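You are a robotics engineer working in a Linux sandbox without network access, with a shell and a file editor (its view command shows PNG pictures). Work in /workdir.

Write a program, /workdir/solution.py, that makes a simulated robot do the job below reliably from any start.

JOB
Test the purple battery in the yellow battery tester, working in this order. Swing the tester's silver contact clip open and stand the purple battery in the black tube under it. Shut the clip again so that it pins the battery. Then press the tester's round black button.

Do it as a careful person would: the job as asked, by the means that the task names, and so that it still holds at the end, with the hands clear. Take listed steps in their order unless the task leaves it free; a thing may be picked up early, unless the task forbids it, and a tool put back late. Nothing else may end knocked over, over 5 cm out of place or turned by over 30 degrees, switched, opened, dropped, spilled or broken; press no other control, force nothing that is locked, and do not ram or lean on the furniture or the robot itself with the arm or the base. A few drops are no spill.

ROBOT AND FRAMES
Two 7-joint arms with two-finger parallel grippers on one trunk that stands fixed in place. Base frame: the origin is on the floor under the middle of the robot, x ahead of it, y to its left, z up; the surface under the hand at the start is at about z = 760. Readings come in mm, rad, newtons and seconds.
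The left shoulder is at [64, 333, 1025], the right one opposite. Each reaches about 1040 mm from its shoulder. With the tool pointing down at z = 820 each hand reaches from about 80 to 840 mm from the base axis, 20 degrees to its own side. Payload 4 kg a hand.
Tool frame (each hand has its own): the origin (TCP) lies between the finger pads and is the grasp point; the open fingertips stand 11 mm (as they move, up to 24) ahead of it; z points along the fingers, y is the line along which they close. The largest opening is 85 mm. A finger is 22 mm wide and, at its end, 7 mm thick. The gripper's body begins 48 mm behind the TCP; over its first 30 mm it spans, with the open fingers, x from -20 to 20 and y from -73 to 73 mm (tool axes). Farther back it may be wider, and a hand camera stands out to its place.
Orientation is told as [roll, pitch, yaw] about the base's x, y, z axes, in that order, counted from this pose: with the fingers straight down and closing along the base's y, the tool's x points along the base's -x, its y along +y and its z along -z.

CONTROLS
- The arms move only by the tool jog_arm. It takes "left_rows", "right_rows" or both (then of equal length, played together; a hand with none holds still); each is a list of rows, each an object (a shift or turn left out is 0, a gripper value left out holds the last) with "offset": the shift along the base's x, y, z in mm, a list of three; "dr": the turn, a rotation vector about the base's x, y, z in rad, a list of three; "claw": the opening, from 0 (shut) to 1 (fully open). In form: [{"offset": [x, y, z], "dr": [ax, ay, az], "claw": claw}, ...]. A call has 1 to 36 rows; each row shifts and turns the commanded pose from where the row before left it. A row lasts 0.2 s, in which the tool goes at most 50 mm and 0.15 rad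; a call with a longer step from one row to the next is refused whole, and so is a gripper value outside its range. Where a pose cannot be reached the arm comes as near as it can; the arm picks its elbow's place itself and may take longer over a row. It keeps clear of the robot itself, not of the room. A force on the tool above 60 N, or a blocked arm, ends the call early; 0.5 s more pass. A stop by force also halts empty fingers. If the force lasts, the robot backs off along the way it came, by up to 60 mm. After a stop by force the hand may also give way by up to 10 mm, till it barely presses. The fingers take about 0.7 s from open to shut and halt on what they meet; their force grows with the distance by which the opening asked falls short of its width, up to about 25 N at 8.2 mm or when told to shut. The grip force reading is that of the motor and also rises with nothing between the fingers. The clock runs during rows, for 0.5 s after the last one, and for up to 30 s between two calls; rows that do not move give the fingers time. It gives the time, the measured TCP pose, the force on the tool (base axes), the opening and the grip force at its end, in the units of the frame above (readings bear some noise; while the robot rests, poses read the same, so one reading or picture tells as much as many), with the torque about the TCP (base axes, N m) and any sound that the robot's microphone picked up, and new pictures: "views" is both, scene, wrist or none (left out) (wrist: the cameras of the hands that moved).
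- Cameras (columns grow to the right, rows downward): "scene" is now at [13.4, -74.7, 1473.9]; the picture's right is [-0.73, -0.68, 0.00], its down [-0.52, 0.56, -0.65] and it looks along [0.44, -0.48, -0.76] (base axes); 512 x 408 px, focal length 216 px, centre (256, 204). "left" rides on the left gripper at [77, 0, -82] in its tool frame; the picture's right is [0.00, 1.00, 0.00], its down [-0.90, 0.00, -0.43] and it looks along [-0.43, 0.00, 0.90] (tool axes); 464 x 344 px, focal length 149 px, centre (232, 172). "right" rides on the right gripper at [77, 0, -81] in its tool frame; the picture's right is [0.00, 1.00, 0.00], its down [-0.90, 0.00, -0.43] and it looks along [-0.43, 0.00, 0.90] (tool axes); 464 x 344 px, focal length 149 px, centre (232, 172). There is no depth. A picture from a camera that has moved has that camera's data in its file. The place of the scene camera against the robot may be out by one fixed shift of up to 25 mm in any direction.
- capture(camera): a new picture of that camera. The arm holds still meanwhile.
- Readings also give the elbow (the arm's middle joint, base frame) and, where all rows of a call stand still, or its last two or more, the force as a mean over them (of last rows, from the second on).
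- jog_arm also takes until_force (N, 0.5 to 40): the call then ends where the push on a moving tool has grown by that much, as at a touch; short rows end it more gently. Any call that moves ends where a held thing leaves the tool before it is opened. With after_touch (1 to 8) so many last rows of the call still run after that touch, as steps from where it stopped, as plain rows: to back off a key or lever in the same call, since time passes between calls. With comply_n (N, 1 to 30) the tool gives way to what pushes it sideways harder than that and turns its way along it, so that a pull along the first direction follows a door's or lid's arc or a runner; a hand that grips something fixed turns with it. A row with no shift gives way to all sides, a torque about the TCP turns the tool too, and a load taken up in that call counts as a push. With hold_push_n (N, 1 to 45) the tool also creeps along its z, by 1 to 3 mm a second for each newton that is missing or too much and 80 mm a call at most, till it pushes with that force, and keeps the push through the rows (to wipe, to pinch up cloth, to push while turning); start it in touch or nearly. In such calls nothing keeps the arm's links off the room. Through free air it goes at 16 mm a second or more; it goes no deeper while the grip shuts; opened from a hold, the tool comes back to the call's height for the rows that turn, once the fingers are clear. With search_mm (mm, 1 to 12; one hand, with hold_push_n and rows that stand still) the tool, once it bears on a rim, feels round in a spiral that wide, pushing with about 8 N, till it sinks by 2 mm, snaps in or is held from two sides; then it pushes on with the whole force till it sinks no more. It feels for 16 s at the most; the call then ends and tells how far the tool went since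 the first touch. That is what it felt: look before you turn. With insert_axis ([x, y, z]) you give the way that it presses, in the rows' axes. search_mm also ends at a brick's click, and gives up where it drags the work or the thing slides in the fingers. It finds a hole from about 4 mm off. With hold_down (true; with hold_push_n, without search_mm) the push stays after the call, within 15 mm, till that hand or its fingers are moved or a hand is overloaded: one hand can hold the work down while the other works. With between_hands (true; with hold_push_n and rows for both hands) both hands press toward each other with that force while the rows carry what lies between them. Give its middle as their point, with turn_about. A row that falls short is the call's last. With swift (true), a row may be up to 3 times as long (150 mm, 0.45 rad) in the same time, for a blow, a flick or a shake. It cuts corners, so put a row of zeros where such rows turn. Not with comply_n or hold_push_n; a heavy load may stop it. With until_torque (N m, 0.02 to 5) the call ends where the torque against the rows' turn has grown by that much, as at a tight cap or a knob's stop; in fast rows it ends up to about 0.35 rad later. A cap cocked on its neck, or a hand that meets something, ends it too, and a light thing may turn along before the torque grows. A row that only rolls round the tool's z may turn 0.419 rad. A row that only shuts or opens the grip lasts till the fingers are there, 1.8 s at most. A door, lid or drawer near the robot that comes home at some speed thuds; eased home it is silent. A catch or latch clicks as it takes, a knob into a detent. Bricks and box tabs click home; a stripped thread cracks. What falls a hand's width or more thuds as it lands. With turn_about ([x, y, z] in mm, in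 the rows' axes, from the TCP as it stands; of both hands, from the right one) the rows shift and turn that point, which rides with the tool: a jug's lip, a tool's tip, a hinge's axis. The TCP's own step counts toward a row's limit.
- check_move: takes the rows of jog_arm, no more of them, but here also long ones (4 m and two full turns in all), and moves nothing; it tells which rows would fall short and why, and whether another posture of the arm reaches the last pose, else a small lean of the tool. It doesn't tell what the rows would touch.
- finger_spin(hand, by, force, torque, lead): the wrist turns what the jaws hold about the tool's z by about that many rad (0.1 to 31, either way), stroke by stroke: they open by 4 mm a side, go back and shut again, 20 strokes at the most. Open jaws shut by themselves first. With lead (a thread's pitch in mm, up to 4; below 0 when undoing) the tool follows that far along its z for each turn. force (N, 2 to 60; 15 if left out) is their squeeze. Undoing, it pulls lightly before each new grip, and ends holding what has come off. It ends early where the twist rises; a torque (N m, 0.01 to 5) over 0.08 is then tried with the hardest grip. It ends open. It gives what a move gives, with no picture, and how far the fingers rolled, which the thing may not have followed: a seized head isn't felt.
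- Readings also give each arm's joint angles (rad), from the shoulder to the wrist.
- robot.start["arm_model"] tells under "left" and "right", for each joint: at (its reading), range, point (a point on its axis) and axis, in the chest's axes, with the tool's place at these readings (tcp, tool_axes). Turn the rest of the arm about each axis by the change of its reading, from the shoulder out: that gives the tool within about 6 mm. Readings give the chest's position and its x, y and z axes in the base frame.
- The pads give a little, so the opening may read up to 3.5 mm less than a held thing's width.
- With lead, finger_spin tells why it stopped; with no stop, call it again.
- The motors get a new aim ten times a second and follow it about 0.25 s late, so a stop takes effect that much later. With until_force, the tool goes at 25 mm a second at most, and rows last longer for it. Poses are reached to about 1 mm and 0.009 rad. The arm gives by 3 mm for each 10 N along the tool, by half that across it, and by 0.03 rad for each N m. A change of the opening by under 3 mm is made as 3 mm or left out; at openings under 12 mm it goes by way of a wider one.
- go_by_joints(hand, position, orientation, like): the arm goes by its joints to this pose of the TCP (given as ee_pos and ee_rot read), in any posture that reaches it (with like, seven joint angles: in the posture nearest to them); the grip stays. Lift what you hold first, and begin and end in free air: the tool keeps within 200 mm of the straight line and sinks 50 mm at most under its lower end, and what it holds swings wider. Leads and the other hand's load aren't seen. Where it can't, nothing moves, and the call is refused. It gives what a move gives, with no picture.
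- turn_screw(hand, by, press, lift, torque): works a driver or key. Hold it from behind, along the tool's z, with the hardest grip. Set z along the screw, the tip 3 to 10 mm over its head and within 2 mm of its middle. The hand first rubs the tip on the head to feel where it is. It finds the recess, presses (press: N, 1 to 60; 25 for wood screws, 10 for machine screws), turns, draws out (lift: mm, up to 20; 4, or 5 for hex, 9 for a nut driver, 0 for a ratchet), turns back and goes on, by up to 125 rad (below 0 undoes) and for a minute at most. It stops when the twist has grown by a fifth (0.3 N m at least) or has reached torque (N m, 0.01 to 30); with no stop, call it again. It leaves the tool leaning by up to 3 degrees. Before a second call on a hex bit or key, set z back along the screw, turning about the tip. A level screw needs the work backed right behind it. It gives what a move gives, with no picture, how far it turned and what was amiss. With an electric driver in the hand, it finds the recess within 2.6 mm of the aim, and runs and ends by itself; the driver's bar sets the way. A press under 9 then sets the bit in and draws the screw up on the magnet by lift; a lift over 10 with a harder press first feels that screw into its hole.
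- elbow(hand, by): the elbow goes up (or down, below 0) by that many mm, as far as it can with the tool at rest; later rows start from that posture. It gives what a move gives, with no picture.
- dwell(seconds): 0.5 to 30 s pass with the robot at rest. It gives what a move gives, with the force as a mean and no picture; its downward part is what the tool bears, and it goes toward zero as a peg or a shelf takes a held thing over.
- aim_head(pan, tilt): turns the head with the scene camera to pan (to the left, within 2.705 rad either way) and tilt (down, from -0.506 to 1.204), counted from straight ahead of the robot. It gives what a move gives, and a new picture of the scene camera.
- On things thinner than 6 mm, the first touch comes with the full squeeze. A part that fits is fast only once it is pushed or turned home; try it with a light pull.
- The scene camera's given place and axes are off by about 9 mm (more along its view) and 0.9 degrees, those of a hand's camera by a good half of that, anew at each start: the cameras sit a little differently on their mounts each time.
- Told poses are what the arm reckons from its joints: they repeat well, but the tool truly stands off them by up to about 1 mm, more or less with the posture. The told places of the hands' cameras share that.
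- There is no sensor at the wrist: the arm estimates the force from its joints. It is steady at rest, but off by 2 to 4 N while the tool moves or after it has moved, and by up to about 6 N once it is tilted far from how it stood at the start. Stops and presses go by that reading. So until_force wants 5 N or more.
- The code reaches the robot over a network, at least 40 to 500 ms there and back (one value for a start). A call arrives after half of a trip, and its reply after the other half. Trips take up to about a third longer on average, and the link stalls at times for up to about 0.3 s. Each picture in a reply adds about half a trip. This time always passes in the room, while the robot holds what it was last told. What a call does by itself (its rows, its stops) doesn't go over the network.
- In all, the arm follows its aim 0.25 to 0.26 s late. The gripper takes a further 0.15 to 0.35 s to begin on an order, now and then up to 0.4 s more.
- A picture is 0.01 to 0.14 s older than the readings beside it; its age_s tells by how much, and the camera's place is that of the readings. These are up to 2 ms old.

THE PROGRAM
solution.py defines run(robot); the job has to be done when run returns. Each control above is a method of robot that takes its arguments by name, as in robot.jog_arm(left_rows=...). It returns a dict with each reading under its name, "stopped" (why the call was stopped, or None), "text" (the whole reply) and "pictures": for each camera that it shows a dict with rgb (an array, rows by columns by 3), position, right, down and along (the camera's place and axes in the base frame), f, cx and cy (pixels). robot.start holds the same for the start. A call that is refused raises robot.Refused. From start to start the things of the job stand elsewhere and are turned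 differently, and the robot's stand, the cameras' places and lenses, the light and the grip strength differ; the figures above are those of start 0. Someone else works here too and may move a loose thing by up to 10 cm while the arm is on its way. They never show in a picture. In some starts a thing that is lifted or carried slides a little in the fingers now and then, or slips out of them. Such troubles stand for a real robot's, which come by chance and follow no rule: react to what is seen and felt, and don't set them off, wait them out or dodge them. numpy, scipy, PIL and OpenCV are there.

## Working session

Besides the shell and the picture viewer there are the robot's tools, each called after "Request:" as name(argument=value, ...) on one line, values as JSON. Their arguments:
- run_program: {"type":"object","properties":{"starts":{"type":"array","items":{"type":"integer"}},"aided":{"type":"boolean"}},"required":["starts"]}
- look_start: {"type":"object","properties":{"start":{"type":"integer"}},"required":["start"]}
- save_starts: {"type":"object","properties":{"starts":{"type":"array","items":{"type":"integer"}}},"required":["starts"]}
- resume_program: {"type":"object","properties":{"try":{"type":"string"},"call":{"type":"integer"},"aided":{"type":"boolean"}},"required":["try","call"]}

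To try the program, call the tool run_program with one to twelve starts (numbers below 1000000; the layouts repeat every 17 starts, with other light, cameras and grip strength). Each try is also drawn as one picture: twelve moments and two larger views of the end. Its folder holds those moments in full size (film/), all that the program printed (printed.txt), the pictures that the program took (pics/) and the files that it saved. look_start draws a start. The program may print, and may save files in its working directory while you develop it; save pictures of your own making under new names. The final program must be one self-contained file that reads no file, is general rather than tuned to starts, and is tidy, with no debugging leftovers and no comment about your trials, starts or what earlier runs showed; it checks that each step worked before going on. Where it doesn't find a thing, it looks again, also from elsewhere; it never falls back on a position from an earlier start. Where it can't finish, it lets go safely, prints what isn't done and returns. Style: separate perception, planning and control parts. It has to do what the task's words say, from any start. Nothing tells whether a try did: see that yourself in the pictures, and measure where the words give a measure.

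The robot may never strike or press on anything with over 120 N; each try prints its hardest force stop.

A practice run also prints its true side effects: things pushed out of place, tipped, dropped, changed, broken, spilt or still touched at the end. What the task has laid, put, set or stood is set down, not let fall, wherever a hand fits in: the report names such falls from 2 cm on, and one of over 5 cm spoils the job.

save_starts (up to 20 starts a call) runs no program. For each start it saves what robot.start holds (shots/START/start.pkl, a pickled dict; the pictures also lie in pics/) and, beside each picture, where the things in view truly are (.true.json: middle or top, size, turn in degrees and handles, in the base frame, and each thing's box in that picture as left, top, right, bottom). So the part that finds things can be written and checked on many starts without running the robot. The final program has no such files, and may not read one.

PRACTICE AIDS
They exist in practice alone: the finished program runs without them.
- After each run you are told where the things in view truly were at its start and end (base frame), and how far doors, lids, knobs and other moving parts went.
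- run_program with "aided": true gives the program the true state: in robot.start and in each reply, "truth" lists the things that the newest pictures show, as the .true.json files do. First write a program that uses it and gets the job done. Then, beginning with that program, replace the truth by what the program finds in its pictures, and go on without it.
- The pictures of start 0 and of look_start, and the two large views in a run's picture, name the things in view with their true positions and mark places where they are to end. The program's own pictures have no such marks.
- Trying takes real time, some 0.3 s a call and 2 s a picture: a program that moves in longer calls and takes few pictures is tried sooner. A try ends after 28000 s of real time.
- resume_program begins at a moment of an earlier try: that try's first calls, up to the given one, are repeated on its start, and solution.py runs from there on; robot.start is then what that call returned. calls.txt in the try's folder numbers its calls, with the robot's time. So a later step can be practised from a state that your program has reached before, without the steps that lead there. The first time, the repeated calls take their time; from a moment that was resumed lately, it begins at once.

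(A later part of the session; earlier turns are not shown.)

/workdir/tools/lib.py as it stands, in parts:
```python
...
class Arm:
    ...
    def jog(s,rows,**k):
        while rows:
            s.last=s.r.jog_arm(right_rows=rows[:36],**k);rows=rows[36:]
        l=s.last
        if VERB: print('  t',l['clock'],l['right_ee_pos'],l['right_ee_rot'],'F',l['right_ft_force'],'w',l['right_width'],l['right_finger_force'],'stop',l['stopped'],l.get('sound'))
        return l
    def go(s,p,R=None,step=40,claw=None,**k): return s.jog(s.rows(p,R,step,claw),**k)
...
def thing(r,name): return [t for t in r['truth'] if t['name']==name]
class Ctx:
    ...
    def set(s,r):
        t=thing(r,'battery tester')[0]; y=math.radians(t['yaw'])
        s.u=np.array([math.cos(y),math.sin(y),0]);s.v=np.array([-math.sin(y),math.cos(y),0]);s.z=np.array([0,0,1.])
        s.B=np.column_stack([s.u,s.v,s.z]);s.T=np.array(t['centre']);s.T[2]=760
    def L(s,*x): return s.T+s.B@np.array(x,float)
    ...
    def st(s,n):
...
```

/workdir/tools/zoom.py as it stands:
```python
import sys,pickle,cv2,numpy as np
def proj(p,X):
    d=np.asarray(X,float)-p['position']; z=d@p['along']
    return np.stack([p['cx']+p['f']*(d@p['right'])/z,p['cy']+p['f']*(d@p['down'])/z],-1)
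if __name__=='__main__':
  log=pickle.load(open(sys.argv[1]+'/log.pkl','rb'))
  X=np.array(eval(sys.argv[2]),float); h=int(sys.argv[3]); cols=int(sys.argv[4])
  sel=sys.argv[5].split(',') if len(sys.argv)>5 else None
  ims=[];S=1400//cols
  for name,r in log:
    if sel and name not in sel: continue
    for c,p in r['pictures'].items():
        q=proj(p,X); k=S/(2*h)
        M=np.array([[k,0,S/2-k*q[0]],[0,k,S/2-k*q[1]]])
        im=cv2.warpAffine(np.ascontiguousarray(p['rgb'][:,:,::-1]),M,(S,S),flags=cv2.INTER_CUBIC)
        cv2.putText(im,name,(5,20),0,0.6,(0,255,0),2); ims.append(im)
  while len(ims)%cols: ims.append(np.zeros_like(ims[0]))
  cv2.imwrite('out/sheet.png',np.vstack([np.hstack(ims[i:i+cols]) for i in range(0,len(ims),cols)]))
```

```bash
cd /workdir; cat runs/004_start0/printed.txt
```

```text
at clip -0.0 piv [-29.7  24.   81. ] tester [ 0.  0. 39.] yaw -45.0 tilt 0 | F [-0.7 -0.6  1.7] M [ 0.12 -0.05  0.3 ] w 29.9 [] None
grip clip -0.0 piv [-30.4  24.7  82. ] tester [-0.7 -0.7 39. ] yaw -45.0 tilt 0 | F [-1.8 -0.3  2.3] M [ 0.16 -0.12  0.3 ] w 9.9 [] None
a5 clip 4.6 piv [-29.7  24.   82. ] tester [-0.  -1.4 39. ] yaw -45.0 tilt 0 | F [-0.2  1.6  1.1] M [-0.4  -0.18  0.19] w 9.9 [] None
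a10 clip 8.7 piv [-30.4  24.7  82. ] tester [-0.7 -0.7 39. ] yaw -45.0 tilt 1 | F [-0.4  0.4  1.6] M [-0.   -0.01 -0.01] w 9.9 [] None
a15 clip 14.3 piv [-30.4  24.7  81. ] tester [ 0.  0. 39.] yaw -45.0 tilt 0 | F [-1.2  0.2  0.4] M [-0.08 -0.14  0.13] w 9.9 [] None
a20 clip 19.3 piv [-30.4  24.7  81. ] tester [ 0.  0. 39.] yaw -45.0 tilt 0 | F [-0.1  3.1  0.2] M [-0.4  -0.02  0.1 ] w 9.9 [] None
a25 clip 23.9 piv [-30.4  24.7  82. ] tester [ 0.  0. 39.] yaw -45.0 tilt 0 | F [-1.3  0.5 -0.8] M [-0.03 -0.35  0.  ] w 9.9 [] None
a30 clip 29.1 piv [-29.7  24.   82. ] tester [ 0.7 -0.7 39. ] yaw -45.0 tilt 0 | F [0.6 0.7 1.7] M [-0.14  0.11 -0.06] w 9.9 [] None
a35 clip 34.1 piv [-29.7  24.   82. ] tester [ 0.7 -0.7 39. ] yaw -45.0 tilt 0 | F [-0.8  2.3  0.9] M [-0.27 -0.24 -0.05] w 9.9 [] None
a40 clip 39.2 piv [-29.   24.7  81. ] tester [ 0.7 -0.7 39. ] yaw -45.0 tilt 0 | F [-0.3 -0.1  1.3] M [-0.03 -0.28  0.01] w 9.9 [] None
a45 clip 44.2 piv [-29.   24.7  82. ] tester [ 0.7 -0.7 39. ] yaw -45.0 tilt 0 | F [-0.7 -0.6  1.7] M [ 0.05 -0.28  0.02] w 9.9 [] None
a50 clip 49.1 piv [-30.4  24.7  81. ] tester [ 0.  0. 39.] yaw -45.0 tilt 0 | F [-0.7  0.6  0.3] M [ 0.04 -0.15 -0.13] w 9.9 [] None
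a55 clip 54.0 piv [-29.7  25.5  81. ] tester [ 0.  0. 39.] yaw -45.0 tilt 0 | F [ 1.3 -0.8  0.5] M [ 0.06 -0.24 -0.31] w 9.9 [] None
a60 clip 59.2 piv [-29.7  25.5  82. ] tester [ 0.  0. 39.] yaw -46.0 tilt 0 | F [-0.7 -1.7  0. ] M [ 0.16 -0.27 -0.03] w 9.9 [] None
a65 clip 64.2 piv [-29.7  25.5  81. ] tester [ 0.  0. 39.] yaw -45.0 tilt 0 | F [ 0.6 -1.6 -0.2] M [ 0.1  -0.21 -0.27] w 9.9 [] None
a70 clip 69.3 piv [-29.7  25.5  82. ] tester [ 0.  0. 39.] yaw -45.0 tilt 0 | F [ 0.6 -0.6  1.4] M [ 0.26 -0.12 -0.4 ] w 9.9 [] None
b60 clip 59.1 piv [-30.4  24.7  82. ] tester [-0.7 -0.7 39. ] yaw -45.0 tilt 0 | F [-0.4  1.4 -1.2] M [-0.18 -0.06 -0.25] w 9.9 [] None
b50 clip 48.9 piv [-29.7  25.5  81. ] tester [ 0.  0. 39.] yaw -45.0 tilt 0 | F [0.6 0.9 0.5] M [ 0.    0.01 -0.07] w 9.9 [] None
b40 clip 39.0 piv [-29.7  25.5  82. ] tester [ 0.  0. 39.] yaw -45.0 tilt 0 | F [-1.3  0.  -0.6] M [ 0.09 -0.06  0.11] w 9.9 [] None
b30 clip 28.9 piv [-30.4  24.7  82. ] tester [-0.7 -0.7 39. ] yaw -45.0 tilt 0 | F [-0.4 -0.3 -1.8] M [ 0.13  0.08 -0.01] w 9.9 [] None
b20 clip 18.6 piv [-29.7  25.5  81. ] tester [ 0.  0. 39.] yaw -45.0 tilt 0 | F [-1.9  0.6 -0.6] M [ 0.04 -0.13  0.02] w 9.9 [] None
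b10 clip 8.5 piv [-29.7  24.   81. ] tester [ 0.7 -0.7 39. ] yaw -45.0 tilt 0 | F [0.1 1.6 1.4] M [-0.35  0.09  0.18] w 9.9 [] None
b0 clip -0.0 piv [-29.   24.7  82. ] tester [ 0.  0. 39.] yaw -45.0 tilt 1 | F [-0.1  1.6  3. ] M [-0.37  0.11  0.27] w 9.9 [] None
rel clip -0.0 piv [-30.4  24.7  81. ] tester [-0.7 -0.7 39. ] yaw -45.0 tilt 0 | F [-1.  -0.4  1.9] M [-0.04 -0.07  0.14] w 29.9 [] None
up clip -0.0 piv [-30.4  24.7  81. ] tester [-0.7 -0.7 39. ] yaw -45.0 tilt 0 | F [1.4 2.1 1.1] M [-0.29  0.32  0.19] w 85.1 [] None
```

```bash
cd /workdir; cat > tools/exp4.py <<'E'
def purple(r,c):
    b=[t for t in thing(r,'rechargeable battery') if t['yaw']!=-45.0 or t['tilt']!=0]
    return b[0] if b else None
def camview(c,name,yaw,tilt,dist,look):
    a=c.a
    R=Rot.from_rotvec([0,0,math.radians(yaw)]).as_matrix()@c.R(tilt)
    along=R@np.array([-.43,0,.903]); p=look-along*dist-R@np.array([77,0,-82])
    a.go(p,R); return c.st(name)
def run(robot):
    c=Ctx(robot);a=c.a
    bt=purple(robot.start,c)
    look=c.L(-5,8,45)
    camview(c,'v0',0,25,260,look)
    camview(c,'v1',-60,0,200,look)
    camview(c,'v2',0,40,200,look)
    camview(c,'v3',80,0,200,look)
    r=camview(c,'v4',0,-15,200,look)
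    bt=purple(r,c) or bt
    P=c.L(-30,24.8,81)
    th=-40
    R=c.R(th); p=P+R@np.array([7,0,3-24.])
    a.go(p+[0,0,40],R,claw=0.35); c.st('pre')
    a.go(p,R,step=20); c.st('at')
    a.jog([{'claw':0}])
    def turn(deg,n,dz=0):
        a.jog([{'dr':(-c.u*math.radians(deg/n)).tolist(),'offset':[0,0,dz if i==0 else 0]} for i in range(n)],turn_about=(P-a.p).tolist())
    turn(49,10,-1.5); c.st('half')
    turn(49,10); c.st('open')
    a.jog([{'claw':0.35}])
    a.go(a.p-a.R[:,2]*40); a.go(c.L(-30,12,190),c.R(0),claw=1)
    r=c.st('opened'); c.set(r)
    W=c.L(-30,11.75,60)
    camview(c,'w1',-45,0,200,W)
    camview(c,'w2',45,0,200,W)
    r=camview(c,'w3',0,25,200,W)
    bt=purple(r,c) or bt
    Bp=np.array(bt['centre'])
    R=c.R(0)
    a.go([*Bp[:2],950],R); r=c.st('b0')
    Bp=np.array(purple(r,c)['centre'])
    a.go([*Bp[:2],860],R,claw=0.6); r=c.st('b1')
    Bp=np.array(purple(r,c)['centre'])
    a.go([*Bp[:2],760+34+24],R,step=20); r=c.st('b2')
    a.jog([{'claw':0}]); r=c.st('b3')
    a.go([*Bp[:2],950],R); r=c.st('b4'); print(purple(r,c),a.p)
    c.set(r) if thing(r,'battery tester') else 0
    a.go(c.L(-30,11.75,190),R);r=c.st('i0'); c.set(r)
    a.go(c.L(-30,11.75,58+70),R,step=20);r=c.st('i1'); print(purple(r,c),a.p)
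    a.go(c.L(-30,11.75,58+24),R,step=5,until_force=7);r=c.st('i2'); print(purple(r,c),a.p)
    a.jog([{'claw':0.35}]);a.go(a.p+[0,0,70]);r=c.st('i3'); print(purple(r,c),a.p); c.set(r)
    P=c.L(-30,24.8,81)
    # outer grip: corner B at s=24, 7 under
    al=math.radians(98); d=-c.v*math.cos(al)+c.z*math.sin(al); n=c.v*math.sin(al)+c.z*math.cos(al)
    R=c.R(58); Bc=P+24*d-8*n; p=Bc-R@np.array([11,0,24.])
    a.go(p-R[:,2]*40,R); c.st('c0')
    a.go(p,R,step=20); a.jog([{'claw':0}]);c.st('c1')
    turn(-49,10,-1); c.st('c2')
    turn(-49,10); c.st('c3')
    a.jog([{'claw':0.35}])
    a.go(a.p+[0,0,40]); a.go(c.L(-30,6,81+24+20),c.R(0),claw=0); r=c.st('c4'); c.set(r)
    a.go(c.L(-30,6,81+24-8),step=4,until_force=8); r=c.st('c5'); print(purple(r,c),a.p)
    a.go(a.p+[0,0,30]); r=c.st('c6');print(purple(r,c))
    R=Rot.from_rotvec([0,0,math.radians(-90)]).as_matrix()@c.R(0)
    R=Rot.from_rotvec([0,0,math.radians(90)]).as_matrix()@c.R(0)
    a.go(c.L(25,5,150),R); c.st('p0'); a.go(c.L(25,5,34+24+8),R,step=20); c.st('p1')
    a.go(c.L(25,5,34+24-8),R,step=4,until_force=10); r=c.st('p2'); print(a.p,thing(r,'test button'))
    a.go(c.L(25,5,150),R); a.go(c.L(-30,0,170),c.R(0),claw=1); c.st('end')
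E
cat tools/lib.py tools/exp4.py > solution.py
```

```text
(no output)
```

Request:
run_program(starts=[0], aided=true)

```text
start 0: the program ran to its end; ended at 80 s after 74 calls; force stops 0; side effects: none; picture: runs/005_start0/film.png
truly, at the start (base frame, mm): tester contact clip middle [414.0, -484.0, 840.0], turned to -0.0 degrees (shut 0.0, open 100.0); rechargeable battery middle [497.0, -304.0, 785.0], turned 16.0 degrees; tester well top [415.0, -483.0, 790.0], turned -45.0 degrees; test button middle [449.0, -527.0, 791.0], slid to -0.0 (shut 0.0, open 2.0); battery tester middle [428.0, -512.0, 799.0], turned -45.0 degrees; rechargeable battery middle [244.0, -527.0, 785.0], turned -45.0 degrees; play button middle [548.0, -760.0, 803.0], slid to -0.0 (shut 0.0, open 2.0); erase button middle [521.0, -787.0, 803.0], slid to -0.0 (shut 0.0, open 2.0); blunt pencil middle [654.0, -443.0, 764.0], turned -135.0 degrees; blunt pencil middle [667.0, -456.0, 764.0], turned -135.0 degrees; blunt pencil middle [680.0, -469.0, 764.0], turned -135.0 degrees; answering machine middle [580.0, -763.0, 781.0], turned -135.0 degrees; blunt pencil middle [692.0, -481.0, 764.0], turned -135.0 degrees; fuses drawer middle [775.0, -798.0, 1099.0], slid to 0.0 (shut 0.0, open 125.0); coins drawer middle [681.0, -892.0, 1099.0], slid to 0.0 (shut 0.0, open 125.0); stapler arm middle [242.0, -778.0, 801.0], turned to -0.0 degrees (shut 0.0, open 9.0)
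truly, at the end (base frame, mm): tester contact clip middle [385.0, -496.0, 840.0], turned to -0.0 degrees (shut 0.0, open 100.0); rechargeable battery middle [255.0, -636.0, 767.0], turned -47.0 degrees; tester well top [386.0, -495.0, 790.0], turned -47.0 degrees; test button middle [418.0, -540.0, 791.0], slid to -0.0 (shut 0.0, open 2.0); battery tester middle [397.0, -525.0, 799.0], turned -47.0 degrees; rechargeable battery middle [244.0, -527.0, 785.0], turned -45.0 degrees; blunt pencil middle [654.0, -443.0, 764.0], turned -135.0 degrees; play button middle [548.0, -760.0, 803.0], slid to -0.0 (shut 0.0, open 2.0); blunt pencil middle [667.0, -456.0, 764.0], turned -135.0 degrees; erase button middle [521.0, -787.0, 803.0], slid to -0.0 (shut 0.0, open 2.0); blunt pencil middle [680.0, -469.0, 764.0], turned -135.0 degrees; blunt pencil middle [692.0, -481.0, 764.0], turned -135.0 degrees; answering machine middle [580.0, -763.0, 781.0], turned -135.0 degrees
truly, parts that move: tester contact clip turns from 0 (shut) to 100 (open) degrees: -0 at the start, -0 to 20.4 on the way, -0 at the end; test button slides from 0 (shut) to 2 (open) mm: -0 at the start, -0 to 1.9 on the way, -0 at the end; play button slides from 0 (shut) to 2 (open) mm: -0 at the start, -0 to -0 on the way, -0 at the end; erase button slides from 0 (shut) to 2 (open) mm: -0 at the start, -0 to -0 on the way, -0 at the end; fuses drawer slides from 0 (shut) to 125 (open) mm: 0 at the start, 0 to 0 on the way, 0 at the end; coins drawer slides from 0 (shut) to 125 (open) mm: 0 at the start, 0 to 0 on the way, 0 at the end; stapler arm turns from 0 (shut) to 9 (open) degrees: -0 at the start, -0 to -0 on the way, -0 at the end; shavings drawer slides from 0 (shut) to 50 (open) mm: 0 at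 the start, 0 to 0 on the way, 0 at the end
0, 896.0]} [ 396.2 -506.4  867.9]
i3 clip -0.0 piv [-29.9  25.1  81. ] tester [ 0.  0. 39.] yaw -47.0 tilt 0 | F [-1.2  0.5 -0.3] M [ 0.04 -0.09 -0.1 ] w 29.7 [] None
{'name': 'rechargeable battery', 'centre': [393.0, -507.0, 867.0], 'size': [14.0, 14.0, 50.0], 'yaw': 16.0, 'tilt': 4, 'foot_top_z': [841.0, 893.0]} [ 394.7 -505.6  938.8]
c0 clip -0.0 piv [-29.9  25.1  81. ] tester [ 0.  0. 39.] yaw -47.0 tilt 0 | F [-0.2  0.6  3.1] M [ 0.54 -0.36 -0.32] w 29.7 [] None
c1 tester [ 0.  0. 39.] yaw -47.0 tilt 0 | F [ 1.  -1.2  1.2] M [ 0.24 -0.06 -0.28] w 0.0 [] None
c2 tester [ 0.  0. 39.] yaw -47.0 tilt 0 | F [-0.2  1.1  3. ] M [-0.18  0.16 -0.04] w 0.0 [] None
c3 clip -0.0 piv [-29.2  25.9  81. ] tester [ 0.7  0.7 39. ] yaw -47.0 tilt 0 | F [-3.1 -1.4 17.5] M [0.22 0.05 0.12] w 0.0 [] None
c4 clip -0.0 piv [-43.3  25.4  81. ] tester [-13.5   0.2  39. ] yaw -47.0 tilt 0 | F [-0.9  2.1 -0.4] M [-0.38 -0.16  0.15] w 0.0 [] None
c5 clip -0.0 piv [-31.3  25.1  81. ] tester [-1.4 -0.  39. ] yaw -47.0 tilt 0 | F [-0.7  0.5  2.8] M [-0.06 -0.15  0.2 ] w 0.0 [] stopped in row 8 (right hand): the force on the tool changed by as much as was asked; the commanded pose now lies on the row's line, as far along as the tool got
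{'name': 'rechargeable battery', 'centre': [255.0, -636.0, 767.0], 'size': [14.0, 14.0, 50.0], 'yaw': -47.0, 'tilt': 90, 'foot_top_z': [758.0, 776.0]} [ 385.1 -503.   865.3]
c6 clip -0.0 piv [-31.3  25.1  81. ] tester [-1.4 -0.  39. ] yaw -47.0 tilt 0 | F [-0.7  1.1 -0.2] M [-0.29  0.01  0.08] w 0.0 [] None
{'name': 'rechargeable battery', 'centre': [255.0, -636.0, 767.0], 'size': [14.0, 14.0, 50.0], 'yaw': -47.0, 'tilt': 90, 'foot_top_z': [758.0, 776.0]}
p0 tester [-1.4 -0.  39. ] yaw -47.0 tilt 0 | F [-0.7  1.5  1. ] M [-0.26  0.06 -0.06] w 0.0 [] None
p1 tester [-1.4 -0.  39. ] yaw -47.0 tilt 0 | F [-3.5  2.7  1.9] M [-0.34 -0.49  0.19] w 0.0 [] None
p2 tester [-1.4 -0.  39. ] yaw -47.0 tilt 0 | F [-0.5 -0.2  4.4] M [ 0.17 -0.04  0.05] w 0.0 ['heard: click'] stopped in row 4 (right hand): the force on the tool changed by as much as was asked; the commanded pose now lies on the row's line, as far along as the tool got
[ 418.6 -540.9  816.5] [{'name': 'test button', 'centre': [418.0, -540.0, 789.0], 'handles': [[418.0, -540.0, 793.0]], 'moves': 'slides', 'axis': [0.0, 0.0, -1.0], 'now': 1.9, 'shut_open': [0.0, 2.0]}]
end clip -0.0 piv [-31.3  25.1  81. ] tester [-1.4 -0.  39. ] yaw -47.0 tilt 0 | F [ 1.6 -0.2  1.2] M [0.06 0.29 0.01] w 85.1 [] None
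```

```bash
cd /workdir; head -22 runs/005_start0/printed.txt
```

```text
v0 clip -0.0 piv [-29.7  24.   81. ] tester [ 0.  0. 39.] yaw -45.0 tilt 0 | F [0.3 1.  1.9] M [ 0.06 -0.03 -0.09] w 85.1 [] None
v1 clip -0.0 piv [-29.7  24.   81. ] tester [ 0.  0. 39.] yaw -45.0 tilt 0 | F [-1.3  1.3  1.1] M [-0.19 -0.06  0.13] w 85.1 [] None
v2 clip -0.0 piv [-29.7  24.   81. ] tester [ 0.  0. 39.] yaw -45.0 tilt 0 | F [-0.4  0.5  0.8] M [ 0.07 -0.11 -0.05] w 85.1 [] None
v3 clip -0.0 piv [-29.7  24.   81. ] tester [ 0.  0. 39.] yaw -45.0 tilt 0 | F [-1.   3.   1.6] M [-0.42 -0.04  0.01] w 85.1 [] None
v4 clip -0.0 piv [-29.7  24.   81. ] tester [ 0.  0. 39.] yaw -45.0 tilt 0 | F [-2.3  0.6  0.7] M [-0.15 -0.12  0.04] w 85.1 [] None
pre clip -0.0 piv [-29.7  24.   81. ] tester [ 0.  0. 39.] yaw -45.0 tilt 0 | F [0.2 1.1 0.9] M [-0.25  0.01  0.32] w 29.7 [] None
at clip -0.0 piv [-29.7  24.   81. ] tester [ 0.  0. 39.] yaw -45.0 tilt 0 | F [-0.4  2.5  0.1] M [-0.28  0.13  0.38] w 29.7 [] None
half clip -0.0 piv [-29.   23.3  83. ] tester [ 0.7 -9.2 45. ] yaw -45.0 tilt 10 | F [-0.3  1.4  2.2] M [-0.42 -0.05 -0.01] w 9.9 [] None
open clip 20.4 piv [-29.7  25.5  82. ] tester [ -0.  -21.2  65. ] yaw -45.0 tilt 39 | F [-1.6 -1.6 -0.2] M [ 0.65 -0.37  0.07] w 9.9 [] None
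opened clip -0.0 piv [-27.6  -6.4  81. ] tester [  2.1 -31.8  39. ] yaw -47.0 tilt 0 | F [-0.3  1.1 -0.4] M [-0.15  0.12  0.  ] w 84.9 [] None
w1 clip -0.0 piv [-30.6  24.4  81. ] tester [ 0.  0. 39.] yaw -47.0 tilt 0 | F [-1.3  1.4  0.9] M [-0.25 -0.07  0.12] w 84.9 [] None
w2 clip -0.0 piv [-30.6  24.4  81. ] tester [ 0.  0. 39.] yaw -47.0 tilt 0 | F [0.1 0.5 0.8] M [-0.09  0.07  0.09] w 84.9 [] None
w3 clip -0.0 piv [-30.6  24.4  81. ] tester [ 0.  0. 39.] yaw -47.0 tilt 0 | F [0.9 1.8 0.2] M [-0.14 -0.05  0.  ] w 84.9 [] None
b0 tester [ 0.  0. 39.] yaw -47.0 tilt 0 | F [-0.2 -1.1  0.3] M [ 0.18 -0.14  0.03] w 84.9 [] None
b1 tester [ 0.  0. 39.] yaw -47.0 tilt 0 | F [0.1 0.9 0.5] M [-0.2   0.06  0.18] w 50.8 [] None
b2 tester [ 0.  0. 39.] yaw -47.0 tilt 0 | F [-2.   1.3  0.8] M [-0.13 -0.25  0.23] w 50.8 [] None
b3 tester [ 0.  0. 39.] yaw -47.0 tilt 0 | F [-1.9  1.5  0.9] M [-0.16 -0.25  0.23] w 14.0 [] None
b4 tester [ 0.  0. 39.] yaw -47.0 tilt 0 | F [ 1.1  2.1 -0.5] M [-0.29  0.16  0.09] w 14.0 [] None
{'name': 'rechargeable battery', 'centre': [497.0, -305.0, 917.0], 'size': [14.0, 14.0, 50.0], 'yaw': 16.0, 'tilt': 1, 'foot_top_z': [891.0, 942.0]} [ 496.8 -304.7  949.5]
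i0 clip -0.0 piv [-30.6  24.4  81. ] tester [ 0.  0. 39.] yaw -47.0 tilt 0 | F [-0.9  2.4  0.7] M [-0.44  0.03  0.08] w 14.0 [] None
i1 clip -0.0 piv [-30.6  24.4  81. ] tester [ 0.  0. 39.] yaw -47.0 tilt 0 | F [-3.6 -0.3 19.1] M [-0.13 -0.04  0.34] w 13.6 [] None
{'name': 'rechargeable battery', 'centre': [396.0, -507.0, 867.0], 'size': [14.0, 14.0, 50.0], 'yaw': 16.0, 'tilt': 3, 'foot_top_z': [841.0, 892.0]} [ 395.7 -506.5  895.6]
```

```bash
cd /workdir; python3 tools/zoom.py runs/005_start0 "[420,-478,825]" 40 3 v1,v2,v3,pre,at,half
```

```text
(no output)
```

View /workdir/out/sheet.png

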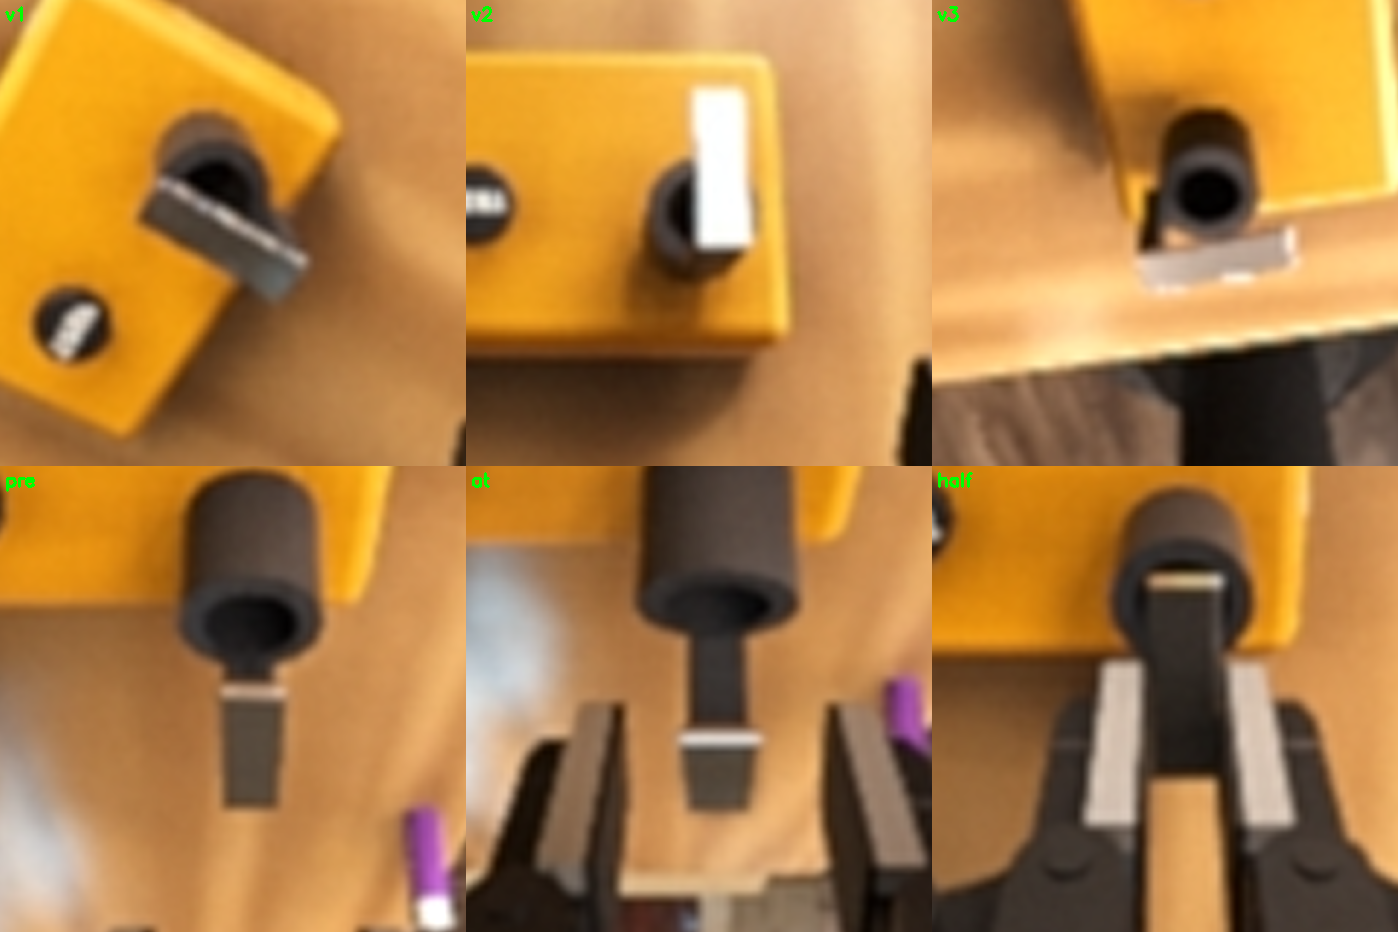

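```bash
cd /workdir; python3 - <<'E'
s=open('tools/exp4.py').read()
s=s.replace("R=c.R(th); p=P+R@np.array([7,0,3-24.])","R=c.R(th); p=P-22*c.v-8*c.z-R@np.array([11,0,24.])")
s=s.replace("turn(49,10,-1.5); c.st('half')","turn(49,10,-0.7); c.st('half')")
s=s.replace("turn(49,10); c.st('open')","turn(49,10); r=c.st('open')")
s=s.replace("r=c.st('opened'); c.set(r)","r=c.st('opened'); c.set(r)\n    if thing(r,'tester contact clip')[0]['now']<85: return")
s=s.replace("Bc=P+24*d-8*n","Bc=P+25*d-8*n").replace("turn(-49,10); c.st('c3')","turn(-37,8); c.st('c3')")
s=s.replace("print(purple(r,c),a.p)","pb(r,c)").replace("print(purple(r,c))","pb(r,c)").replace("print(a.p,thing(r,'test button'))","print(a.p)")
s=s.replace("def camview","def pb(r,c):\n    b=purple(r,c)\n    if b: print('   bat',(c.B.T@(b['centre']-c.T)).round(1),b['tilt'],b['foot_top_z'],'tcp',(c.B.T@(c.a.p-c.T)).round(1))\ndef camview")
open('tools/exp4.py','w').write(s)
E
cat tools/lib.py tools/exp4.py > solution.py
```

```text
(no output)
```

Request:
run_program(starts=[0,9,5], aided=true)

```text
start 0: the program ran to its end; ended at 83 s after 74 calls; force stops 0; side effects: none; picture: runs/006_start0/film.png
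truly, at the start (base frame, mm): tester contact clip middle [414.0, -484.0, 840.0], turned to -0.0 degrees (shut 0.0, open 100.0); rechargeable battery middle [497.0, -304.0, 785.0], turned 16.0 degrees; tester well top [415.0, -483.0, 790.0], turned -45.0 degrees; test button middle [449.0, -527.0, 791.0], slid to -0.0 (shut 0.0, open 2.0); battery tester middle [428.0, -512.0, 799.0], turned -45.0 degrees; rechargeable battery middle [244.0, -527.0, 785.0], turned -45.0 degrees; play button middle [548.0, -760.0, 803.0], slid to -0.0 (shut 0.0, open 2.0); erase button middle [521.0, -787.0, 803.0], slid to -0.0 (shut 0.0, open 2.0); blunt pencil middle [654.0, -443.0, 764.0], turned -135.0 degrees; blunt pencil middle [667.0, -456.0, 764.0], turned -135.0 degrees; blunt pencil middle [680.0, -469.0, 764.0], turned -135.0 degrees; answering machine middle [580.0, -763.0, 781.0], turned -135.0 degrees; blunt pencil middle [692.0, -481.0, 764.0], turned -135.0 degrees; fuses drawer middle [775.0, -798.0, 1099.0], slid to 0.0 (shut 0.0, open 125.0); coins drawer middle [681.0, -892.0, 1099.0], slid to 0.0 (shut 0.0, open 125.0); stapler arm middle [242.0, -778.0, 801.0], turned to -0.0 degrees (shut 0.0, open 9.0)
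truly, at the end (base frame, mm): tester contact clip middle [413.0, -485.0, 841.0], turned to 3.9 degrees (shut 0.0, open 100.0); rechargeable battery middle [413.0, -485.0, 815.0], turned 17.0 degrees; tester well top [414.0, -484.0, 790.0], turned -44.0 degrees; test button middle [449.0, -527.0, 791.0], slid to -0.0 (shut 0.0, open 2.0); battery tester middle [427.0, -513.0, 799.0], turned -44.0 degrees; rechargeable battery middle [244.0, -527.0, 785.0], turned -45.0 degrees; blunt pencil middle [654.0, -443.0, 764.0], turned -135.0 degrees; blunt pencil middle [667.0, -456.0, 764.0], turned -135.0 degrees; blunt pencil middle [680.0, -469.0, 764.0], turned -135.0 degrees; play button middle [548.0, -760.0, 803.0], slid to -0.0 (shut 0.0, open 2.0); blunt pencil middle [692.0, -481.0, 764.0], turned -135.0 degrees; answering machine middle [580.0, -763.0, 781.0], turned -135.0 degrees; rechargeable battery middle [767.0, -279.0, 785.0], turned -45.0 degrees
truly, parts that move: tester contact clip turns from 0 (shut) to 100 (open) degrees: -0 at the start, -0 to 100 on the way, 3.9 at the end; test button slides from 0 (shut) to 2 (open) mm: -0 at the start, -0 to 1.9 on the way, -0 at the end; play button slides from 0 (shut) to 2 (open) mm: -0 at the start, -0 to -0 on the way, -0 at the end; erase button slides from 0 (shut) to 2 (open) mm: -0 at the start, -0 to -0 on the way, -0 at the end; fuses drawer slides from 0 (shut) to 125 (open) mm: 0 at the start, 0 to 0 on the way, 0 at the end; coins drawer slides from 0 (shut) to 125 (open) mm: 0 at the start, 0 to 0 on the way, 0 at the end; stapler arm turns from 0 (shut) to 9 (open) degrees: -0 at the start, -0 to -0 on the way, -0 at the end; shavings drawer slides from 0 (shut) to 50 (open) mm: 0 at the start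, 0 to 0 on the way, 0 at the end
0.7] M [-0.35 -0.09 -0.03] w 14.0 [] None
   bat [-30.2   9.7  94. ] 0 [829.0, 880.0] tcp [-30.2  11.1 128.6]
i2 clip 100.0 piv [-30.   25.3  81. ] tester [ 0.  0. 39.] yaw -44.0 tilt 0 | F [-2.7  0.   1.2] M [-0.04 -0.29  0.12] w 14.0 [] stopped in row 10 (right hand): the force on the tool changed by as much as was asked; the commanded pose now lies on the row's line, as far along as the tool got
   bat [-29.5  10.4  55. ] 0 [790.0, 841.0] tcp [-29.1  11.6  89.4]
i3 clip 100.0 piv [-30.   25.3  81. ] tester [ 0.  0. 39.] yaw -44.0 tilt 0 | F [0.7 1.6 2.1] M [-0.32  0.06 -0.14] w 29.9 [] None
   bat [-29.5  10.4  55. ] 0 [790.0, 840.0] tcp [-29.7  11.6 160. ]
c0 clip 100.0 piv [-30.   25.3  81. ] tester [ 0.  0. 39.] yaw -44.0 tilt 0 | F [-0.1 -0.2  0.2] M [ 0.09 -0.23 -0.38] w 29.9 [] None
c1 clip 100.0 piv [-30.7  24.6  81. ] tester [ 0.  0. 39.] yaw -43.0 tilt 0 | F [0.9 0.3 1.3] M [ 0.18 -0.36 -0.39] w 9.9 [] None
c2 clip 51.8 piv [-30.7  24.6  81. ] tester [-0.7 -0.7 39. ] yaw -44.0 tilt 0 | F [ 0.2 -0.2  4.8] M [-0.01  0.05  0.04] w 9.9 [] None
c3 clip 8.4 piv [-31.4  23.9  82. ] tester [-0.7 -0.7 39. ] yaw -44.0 tilt 0 | F [-1.4  1.2 -0.9] M [-0.38  0.18  0.22] w 9.9 [] None
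c4 clip 3.8 piv [-30.7  24.6  81. ] tester [-0.7 -0.7 39. ] yaw -44.0 tilt 0 | F [0.4 1.6 1.2] M [-0.38  0.2   0.1 ] w 0.0 [] None
c5 clip 3.3 piv [-30.   25.3  81. ] tester [ 0.  0. 39.] yaw -44.0 tilt 0 | F [0.4 0.2 3. ] M [-0.17  0.13  0.09] w 0.0 [] stopped in row 8 (right hand): the force on the tool changed by as much as was asked; the commanded pose now lies on the row's line, as far along as the tool got
   bat [-29.5  10.4  55. ] 0 [790.0, 840.0] tcp [-30.5   6.5 106.1]
c6 clip 3.8 piv [-30.   25.3  81. ] tester [ 0.  0. 39.] yaw -44.0 tilt 0 | F [-0.8  1.1  1.3] M [-0.11  0.13 -0.18] w 0.0 [] None
   bat [-29.5  10.4  55. ] 0 [790.0, 840.0] tcp [-29.8   6.5 136. ]
p0 tester [ 0.  0. 39.] yaw -44.0 tilt 0 | F [1.1 0.3 1. ] M [-0.07  0.23  0.09] w 0.0 [] None
p1 tester [ 0.  0. 39.] yaw -44.0 tilt 0 | F [0.6 0.6 0. ] M [-0.08  0.13  0.29] w 0.0 [] None
p2 tester [ 0.  0. 39.] yaw -44.0 tilt 0 | F [-1.5  0.9  3.5] M [-0.24 -0.22  0.11] w 0.0 ['heard: click'] stopped in row 5 (right hand): the force on the tool changed by as much as was asked; the commanded pose now lies on the row's line, as far along as the tool got
[ 448.7 -526.9  816.2]
end clip 3.9 piv [-30.   25.3  81. ] tester [ 0.  0. 39.] yaw -44.0 tilt 0 | F [-0.7  1.3  0.3] M [-0.1  -0.2   0.03] w 85.1 [] None

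start 9: the program ran to its end; ended at 86 s after 74 calls; force stops 0; side effects: none; picture: runs/006_start9/film.png
truly, at the start (base frame, mm): tester contact clip middle [514.0, -584.0, 840.0], turned to -0.0 degrees (shut 0.0, open 100.0); rechargeable battery middle [474.0, -424.0, 785.0], turned -87.0 degrees; tester well top [515.0, -583.0, 790.0], turned -45.0 degrees; test button middle [549.0, -626.0, 791.0], slid to -0.0 (shut 0.0, open 2.0); battery tester middle [528.0, -612.0, 799.0], turned -45.0 degrees; rechargeable battery middle [344.0, -626.0, 785.0], turned -45.0 degrees; play button middle [548.0, -760.0, 803.0], slid to -0.0 (shut 0.0, open 2.0); blunt pencil middle [654.0, -443.0, 764.0], turned -135.0 degrees; blunt pencil middle [667.0, -456.0, 764.0], turned -135.0 degrees; erase button middle [521.0, -787.0, 803.0], slid to -0.0 (shut 0.0, open 2.0); blunt pencil middle [680.0, -469.0, 764.0], turned -135.0 degrees; blunt pencil middle [692.0, -482.0, 764.0], turned -135.0 degrees; answering machine middle [580.0, -764.0, 781.0], turned -135.0 degrees; fuses drawer middle [775.0, -798.0, 1099.0], slid to 0.0 (shut 0.0, open 125.0); coins drawer middle [681.0, -892.0, 1099.0], slid to 0.0 (shut 0.0, open 125.0); keys drawer middle [869.0, -704.0, 1099.0], slid to 0.0 (shut 0.0, open 125.0)
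truly, at the end (base frame, mm): tester contact clip middle [514.0, -584.0, 841.0], turned to 3.8 degrees (shut 0.0, open 100.0); rechargeable battery middle [514.0, -584.0, 815.0], turned -88.0 degrees; tester well top [515.0, -583.0, 790.0], turned -45.0 degrees; test button middle [549.0, -627.0, 791.0], slid to -0.0 (shut 0.0, open 2.0); battery tester middle [528.0, -613.0, 799.0], turned -45.0 degrees; play button middle [548.0, -760.0, 803.0], slid to -0.0 (shut 0.0, open 2.0); rechargeable battery middle [344.0, -626.0, 785.0], turned -45.0 degrees; erase button middle [521.0, -787.0, 803.0], slid to -0.0 (shut 0.0, open 2.0); answering machine middle [580.0, -764.0, 781.0], turned -135.0 degrees; blunt pencil middle [654.0, -443.0, 764.0], turned -135.0 degrees; blunt pencil middle [667.0, -456.0, 764.0], turned -135.0 degrees; blunt pencil middle [680.0, -469.0, 764.0], turned -135.0 degrees; blunt pencil middle [692.0, -482.0, 764.0], turned -135.0 degrees; stapler arm middle [242.0, -778.0, 801.0], turned to -0.0 degrees (shut 0.0, open 9.0); stapler middle [240.0, -778.0, 776.0], turned -25.0 degrees; electric pencil sharpener middle [849.0, -495.0, 810.0], turned -135.0 degrees
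truly, parts that move: tester contact clip turns from 0 (shut) to 100 (open) degrees: -0 at the start, -0 to 100 on the way, 3.8 at the end; test button slides from 0 (shut) to 2 (open) mm: -0 at the start, -0 to 2.5 on the way, -0 at the end; play button slides from 0 (shut) to 2 (open) mm: -0 at the start, -0 to -0 on the way, -0 at the end; erase button slides from 0 (shut) to 2 (open) mm: -0 at the start, -0 to -0 on the way, -0 at the end; fuses drawer slides from 0 (shut) to 125 (open) mm: 0 at the start, 0 to 0 on the way, 0 at the end; coins drawer slides from 0 (shut) to 125 (open) mm: 0 at the start, 0 to 0 on the way, 0 at the end; keys drawer slides from 0 (shut) to 125 (open) mm: 0 at the start, 0 to 0 on the way, 0 at the end; shavings drawer slides from 0 (shut) to 50 (open) mm: 0 at the start, 0 to 0 on the way, 0 at the end
 81. ] tester [ 0.  0. 39.] yaw -45.0 tilt 0 | F [-0.4 -1.6 -0.2] M [ 0.2  -0.16  0.03] w 13.9 [] None
   bat [-29.7  11.3  95. ] 1 [830.0, 880.0] tcp [-29.8  12.  128.1]
i2 clip 100.0 piv [-30.4  24.7  81. ] tester [ 0.  0. 39.] yaw -45.0 tilt 0 | F [ 0.8 -0.8  1.2] M [0.06 0.22 0.17] w 13.9 [] stopped in row 10 (right hand): the force on the tool changed by as much as was asked; the commanded pose now lies on the row's line, as far along as the tool got
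   bat [-29.7  11.3  55. ] 0 [790.0, 841.0] tcp [-30.1  12.   88.4]
i3 clip 100.0 piv [-30.4  24.7  81. ] tester [ 0.  0. 39.] yaw -45.0 tilt 0 | F [1.3 0.6 0.8] M [-0.11  0.19 -0.02] w 29.6 [] None
   bat [-30.4  10.6  55. ] 0 [790.0, 840.0] tcp [-30.5  12.3 158.8]
c0 clip 100.0 piv [-30.4  24.7  81. ] tester [ 0.  0. 39.] yaw -45.0 tilt 0 | F [ 5.1 -0.7  1.3] M [ 0.32  0.22 -0.54] w 29.6 [] None
c1 clip 100.0 piv [-29.7  25.5  81. ] tester [ 0.7  0.7 39. ] yaw -45.0 tilt 0 | F [ 3.1 -0.   0.8] M [ 0.11 -0.04 -0.2 ] w 9.9 [] None
c2 clip 50.7 piv [-29.   24.7  81. ] tester [ 0.7 -0.7 39. ] yaw -45.0 tilt 0 | F [ 1.1 -1.1  4.8] M [0.12 0.22 0.13] w 9.9 [] None
c3 clip 7.5 piv [-29.7  24.   82. ] tester [-0.  -1.4 39. ] yaw -45.0 tilt 0 | F [ 0.6 -0.9  0. ] M [0.06 0.28 0.14] w 9.9 [] None
c4 clip 3.9 piv [-29.   23.3  81. ] tester [ 0.7 -0.7 39. ] yaw -45.0 tilt 0 | F [ 1.  -0.4  0.1] M [-0.04  0.06  0.08] w 0.0 [] None
c5 clip 3.3 piv [-29.7  24.   81. ] tester [ 0.  0. 39.] yaw -45.0 tilt 0 | F [0.8 0.1 2.3] M [-0.16  0.18  0.12] w 0.0 [] stopped in row 7 (right hand): the force on the tool changed by as much as was asked; the commanded pose now lies on the row's line, as far along as the tool got
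   bat [-30.4  10.6  55. ] 0 [790.0, 840.0] tcp [-29.7   6.5 106.5]
c6 clip 3.8 piv [-29.7  24.   81. ] tester [ 0.  0. 39.] yaw -45.0 tilt 0 | F [ 0.2 -1.8  0.5] M [0.13 0.09 0.07] w 0.0 [] None
   bat [-30.4  10.6  55. ] 0 [790.0, 840.0] tcp [-29.7   6.6 136.4]
p0 clip 3.8 piv [-29.7  24.   81. ] tester [ 0.  0. 39.] yaw -45.0 tilt 0 | F [ 1.4 -0.6  1. ] M [-0.09  0.11  0.06] w 0.0 [] None
p1 clip 3.8 piv [-29.7  24.   81. ] tester [ 0.  0. 39.] yaw -45.0 tilt 0 | F [ 1.2 -1.3  1.4] M [0.18 0.31 0.2 ] w 0.0 [] None
p2 clip 3.8 piv [-29.7  24.   81. ] tester [ 0.  0. 39.] yaw -45.0 tilt 0 | F [-0.1 -2.1 10.7] M [0.23 0.32 0.32] w 0.0 ['heard: click'] None
[ 549.4 -627.4  815.8]
end clip 3.8 piv [-30.4  24.7  81. ] tester [ 0.  0. 39.] yaw -45.0 tilt 0 | F [ 1.9 -0.6  1.3] M [ 0.23  0.25 -0.05] w 85.3 [] None

start 5: the program ran to its end; ended at 74 s after 74 calls; force stops 1, the hardest at 64 N; side effects: none; picture: runs/006_start5/film.png
truly, at the start (base frame, mm): tester contact clip middle [348.0, -489.0, 840.0], turned to -0.0 degrees (shut 0.0, open 100.0); rechargeable battery middle [318.0, -436.0, 785.0], turned -64.0 degrees; tester well top [350.0, -488.0, 790.0], turned -45.0 degrees; test button middle [383.0, -532.0, 791.0], slid to -0.0 (shut 0.0, open 2.0); battery tester middle [362.0, -517.0, 799.0], turned -45.0 degrees; play button middle [478.0, -760.0, 803.0], slid to -0.0 (shut 0.0, open 2.0); erase button middle [451.0, -787.0, 803.0], slid to -0.0 (shut 0.0, open 2.0); answering machine middle [509.0, -763.0, 781.0], turned -135.0 degrees; rechargeable battery middle [178.0, -532.0, 785.0], turned -45.0 degrees; blunt pencil middle [584.0, -443.0, 764.0], turned -135.0 degrees; blunt pencil middle [596.0, -456.0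, 764.0], turned -135.0 degrees; blunt pencil middle [609.0, -469.0, 764.0], turned -135.0 degrees; blunt pencil middle [622.0, -481.0, 764.0], turned -135.0 degrees; stapler arm middle [171.0, -778.0, 801.0], turned to -0.0 degrees (shut 0.0, open 9.0); stapler middle [170.0, -778.0, 776.0], turned -25.0 degrees; fuses drawer middle [705.0, -798.0, 1099.0], slid to 0.0 (shut 0.0, open 125.0)
truly, at the end (base frame, mm): tester contact clip middle [349.0, -489.0, 840.0], turned to -0.0 degrees (shut 0.0, open 100.0); rechargeable battery middle [318.0, -436.0, 785.0], turned -64.0 degrees; tester well top [350.0, -488.0, 790.0], turned -44.0 degrees; test button middle [384.0, -532.0, 791.0], slid to -0.0 (shut 0.0, open 2.0); battery tester middle [363.0, -518.0, 799.0], turned -44.0 degrees; rechargeable battery middle [178.0, -532.0, 785.0], turned -45.0 degrees; blunt pencil middle [584.0, -443.0, 764.0], turned -135.0 degrees; blunt pencil middle [596.0, -456.0, 764.0], turned -135.0 degrees; blunt pencil middle [609.0, -469.0, 764.0], turned -135.0 degrees; play button middle [478.0, -760.0, 803.0], slid to -0.0 (shut 0.0, open 2.0); blunt pencil middle [622.0, -481.0, 764.0], turned -135.0 degrees; erase button middle [451.0, -787.0, 803.0], slid to -0.0 (shut 0.0, open 2.0); answering machine middle [509.0, -763.0, 781.0], turned -135.0 degrees; rechargeable battery middle [697.0, -279.0, 785.0], turned -45.0 degrees; shavings drawer middle [759.0, -476.0, 776.0], slid to 0.0 (shut 0.0, open 50.0)
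truly, parts that move: tester contact clip turns from 0 (shut) to 100 (open) degrees: -0 at the start, -0 to 100 on the way, -0 at the end; test button slides from 0 (shut) to 2 (open) mm: -0 at the start, -0 to 2 on the way, -0 at the end; play button slides from 0 (shut) to 2 (open) mm: -0 at the start, -0 to -0 on the way, -0 at the end; erase button slides from 0 (shut) to 2 (open) mm: -0 at the start, -0 to -0 on the way, -0 at the end; stapler arm turns from 0 (shut) to 9 (open) degrees: -0 at the start, -0 to -0 on the way, -0 at the end; fuses drawer slides from 0 (shut) to 125 (open) mm: 0 at the start, 0 to 0 on the way, 0 at the end; shavings drawer slides from 0 (shut) to 50 (open) mm: 0 at the start, 0 to 0 on the way, 0 at the end
2 clip 100.0 piv [-29.   24.7  81. ] tester [ 0.  0. 39.] yaw -45.0 tilt 0 | F [0.1 0.4 1.1] M [-0.19  0.02 -0.01] w 0.0 [] stopped in row 8 (right hand): the force on the tool changed by as much as was asked; the commanded pose now lies on the row's line, as far along as the tool got
   bat [-90.5  26.9  25. ] 0 [760.0, 810.0] tcp [-30.9  12.8 102.2]
i3 clip 100.0 piv [-29.   24.7  81. ] tester [ 0.  0. 39.] yaw -45.0 tilt 0 | F [ 0.2 -0.1 -1.2] M [-0.03  0.01 -0.14] w 29.9 [] None
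   bat [-90.5  26.9  25. ] 0 [760.0, 810.0] tcp [-30.1  12.2 172.8]
c0 clip 100.0 piv [-29.   24.7  81. ] tester [ 0.  0. 39.] yaw -45.0 tilt 0 | F [-0.6  0.8 -2.6] M [-0.3  -0.13  0.16] w 29.9 [] None
c1 clip 100.0 piv [-30.4  24.7  82. ] tester [ 0.  0. 39.] yaw -44.0 tilt 0 | F [-0.5  0.6 -0.2] M [ 0.08 -0.13  0.12] w 9.9 [] None
c2 clip 51.9 piv [-30.4  24.7  82. ] tester [ 0.  0. 39.] yaw -45.0 tilt 0 | F [ 0.3  1.  -1. ] M [-0.15 -0.11 -0.07] w 9.9 [] None
c3 clip 11.2 piv [-30.4  24.7  82. ] tester [ 0.  0. 39.] yaw -45.0 tilt 0 | F [ 0.2 -0.1  0.3] M [-0.07  0.16 -0.05] w 9.9 [] None
c4 clip -0.0 piv [-31.1  25.5  81. ] tester [-0.7  0.7 39. ] yaw -44.0 tilt 0 | F [-1.2  0.9 -0.5] M [-0.21 -0.18  0.09] w 0.0 [] None
c5 clip -0.0 piv [-30.   25.3  81. ] tester [ 0.  0. 39.] yaw -44.0 tilt 0 | F [-0.1 -1.1  1.8] M [ 0.01 -0.01  0.03] w 0.0 [] stopped in row 8 (right hand): the force on the tool changed by as much as was asked; the commanded pose now lies on the row's line, as far along as the tool got
   bat [-89.3  27.7  25. ] 0 [760.0, 810.0] tcp [-30.4   6.2 105.9]
c6 clip -0.0 piv [-30.   25.3  81. ] tester [ 0.  0. 39.] yaw -44.0 tilt 0 | F [-0.1  0.6 -0.8] M [-0.06 -0.01  0.  ] w 0.0 [] None
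   bat [-89.3  27.7  25. ] 0 [760.0, 810.0] tcp [-29.3   6.2 136.2]
p0 clip -0.0 piv [-30.   25.3  81. ] tester [ 0.  0. 39.] yaw -44.0 tilt 0 | F [ 0.1  0.4 -0.5] M [-0.18 -0.06 -0.1 ] w 0.0 [] None
p1 clip -0.0 piv [-30.   25.3  81. ] tester [ 0.  0. 39.] yaw -44.0 tilt 0 | F [ 0.   0.6 -0.1] M [-0.15  0.02  0.11] w 0.0 [] None
p2 clip -0.0 piv [-30.   25.3  81. ] tester [ 0.  0. 39.] yaw -44.0 tilt 0 | F [-0.5 -0.1  1.4] M [ 0.04  0.03 -0.06] w 0.0 ['heard: click'] stopped in row 4 (right hand): the force on the tool changed by as much as was asked; the commanded pose now lies on the row's line, as far along as the tool got
[ 384.9 -531.7  816.6]
end clip -0.0 piv [-30.   25.3  81. ] tester [ 0.  0. 39.] yaw -44.0 tilt 0 | F [ 1.2  0.3 -1.1] M [0.06 0.32 0.05] w 85.3 [] None
```

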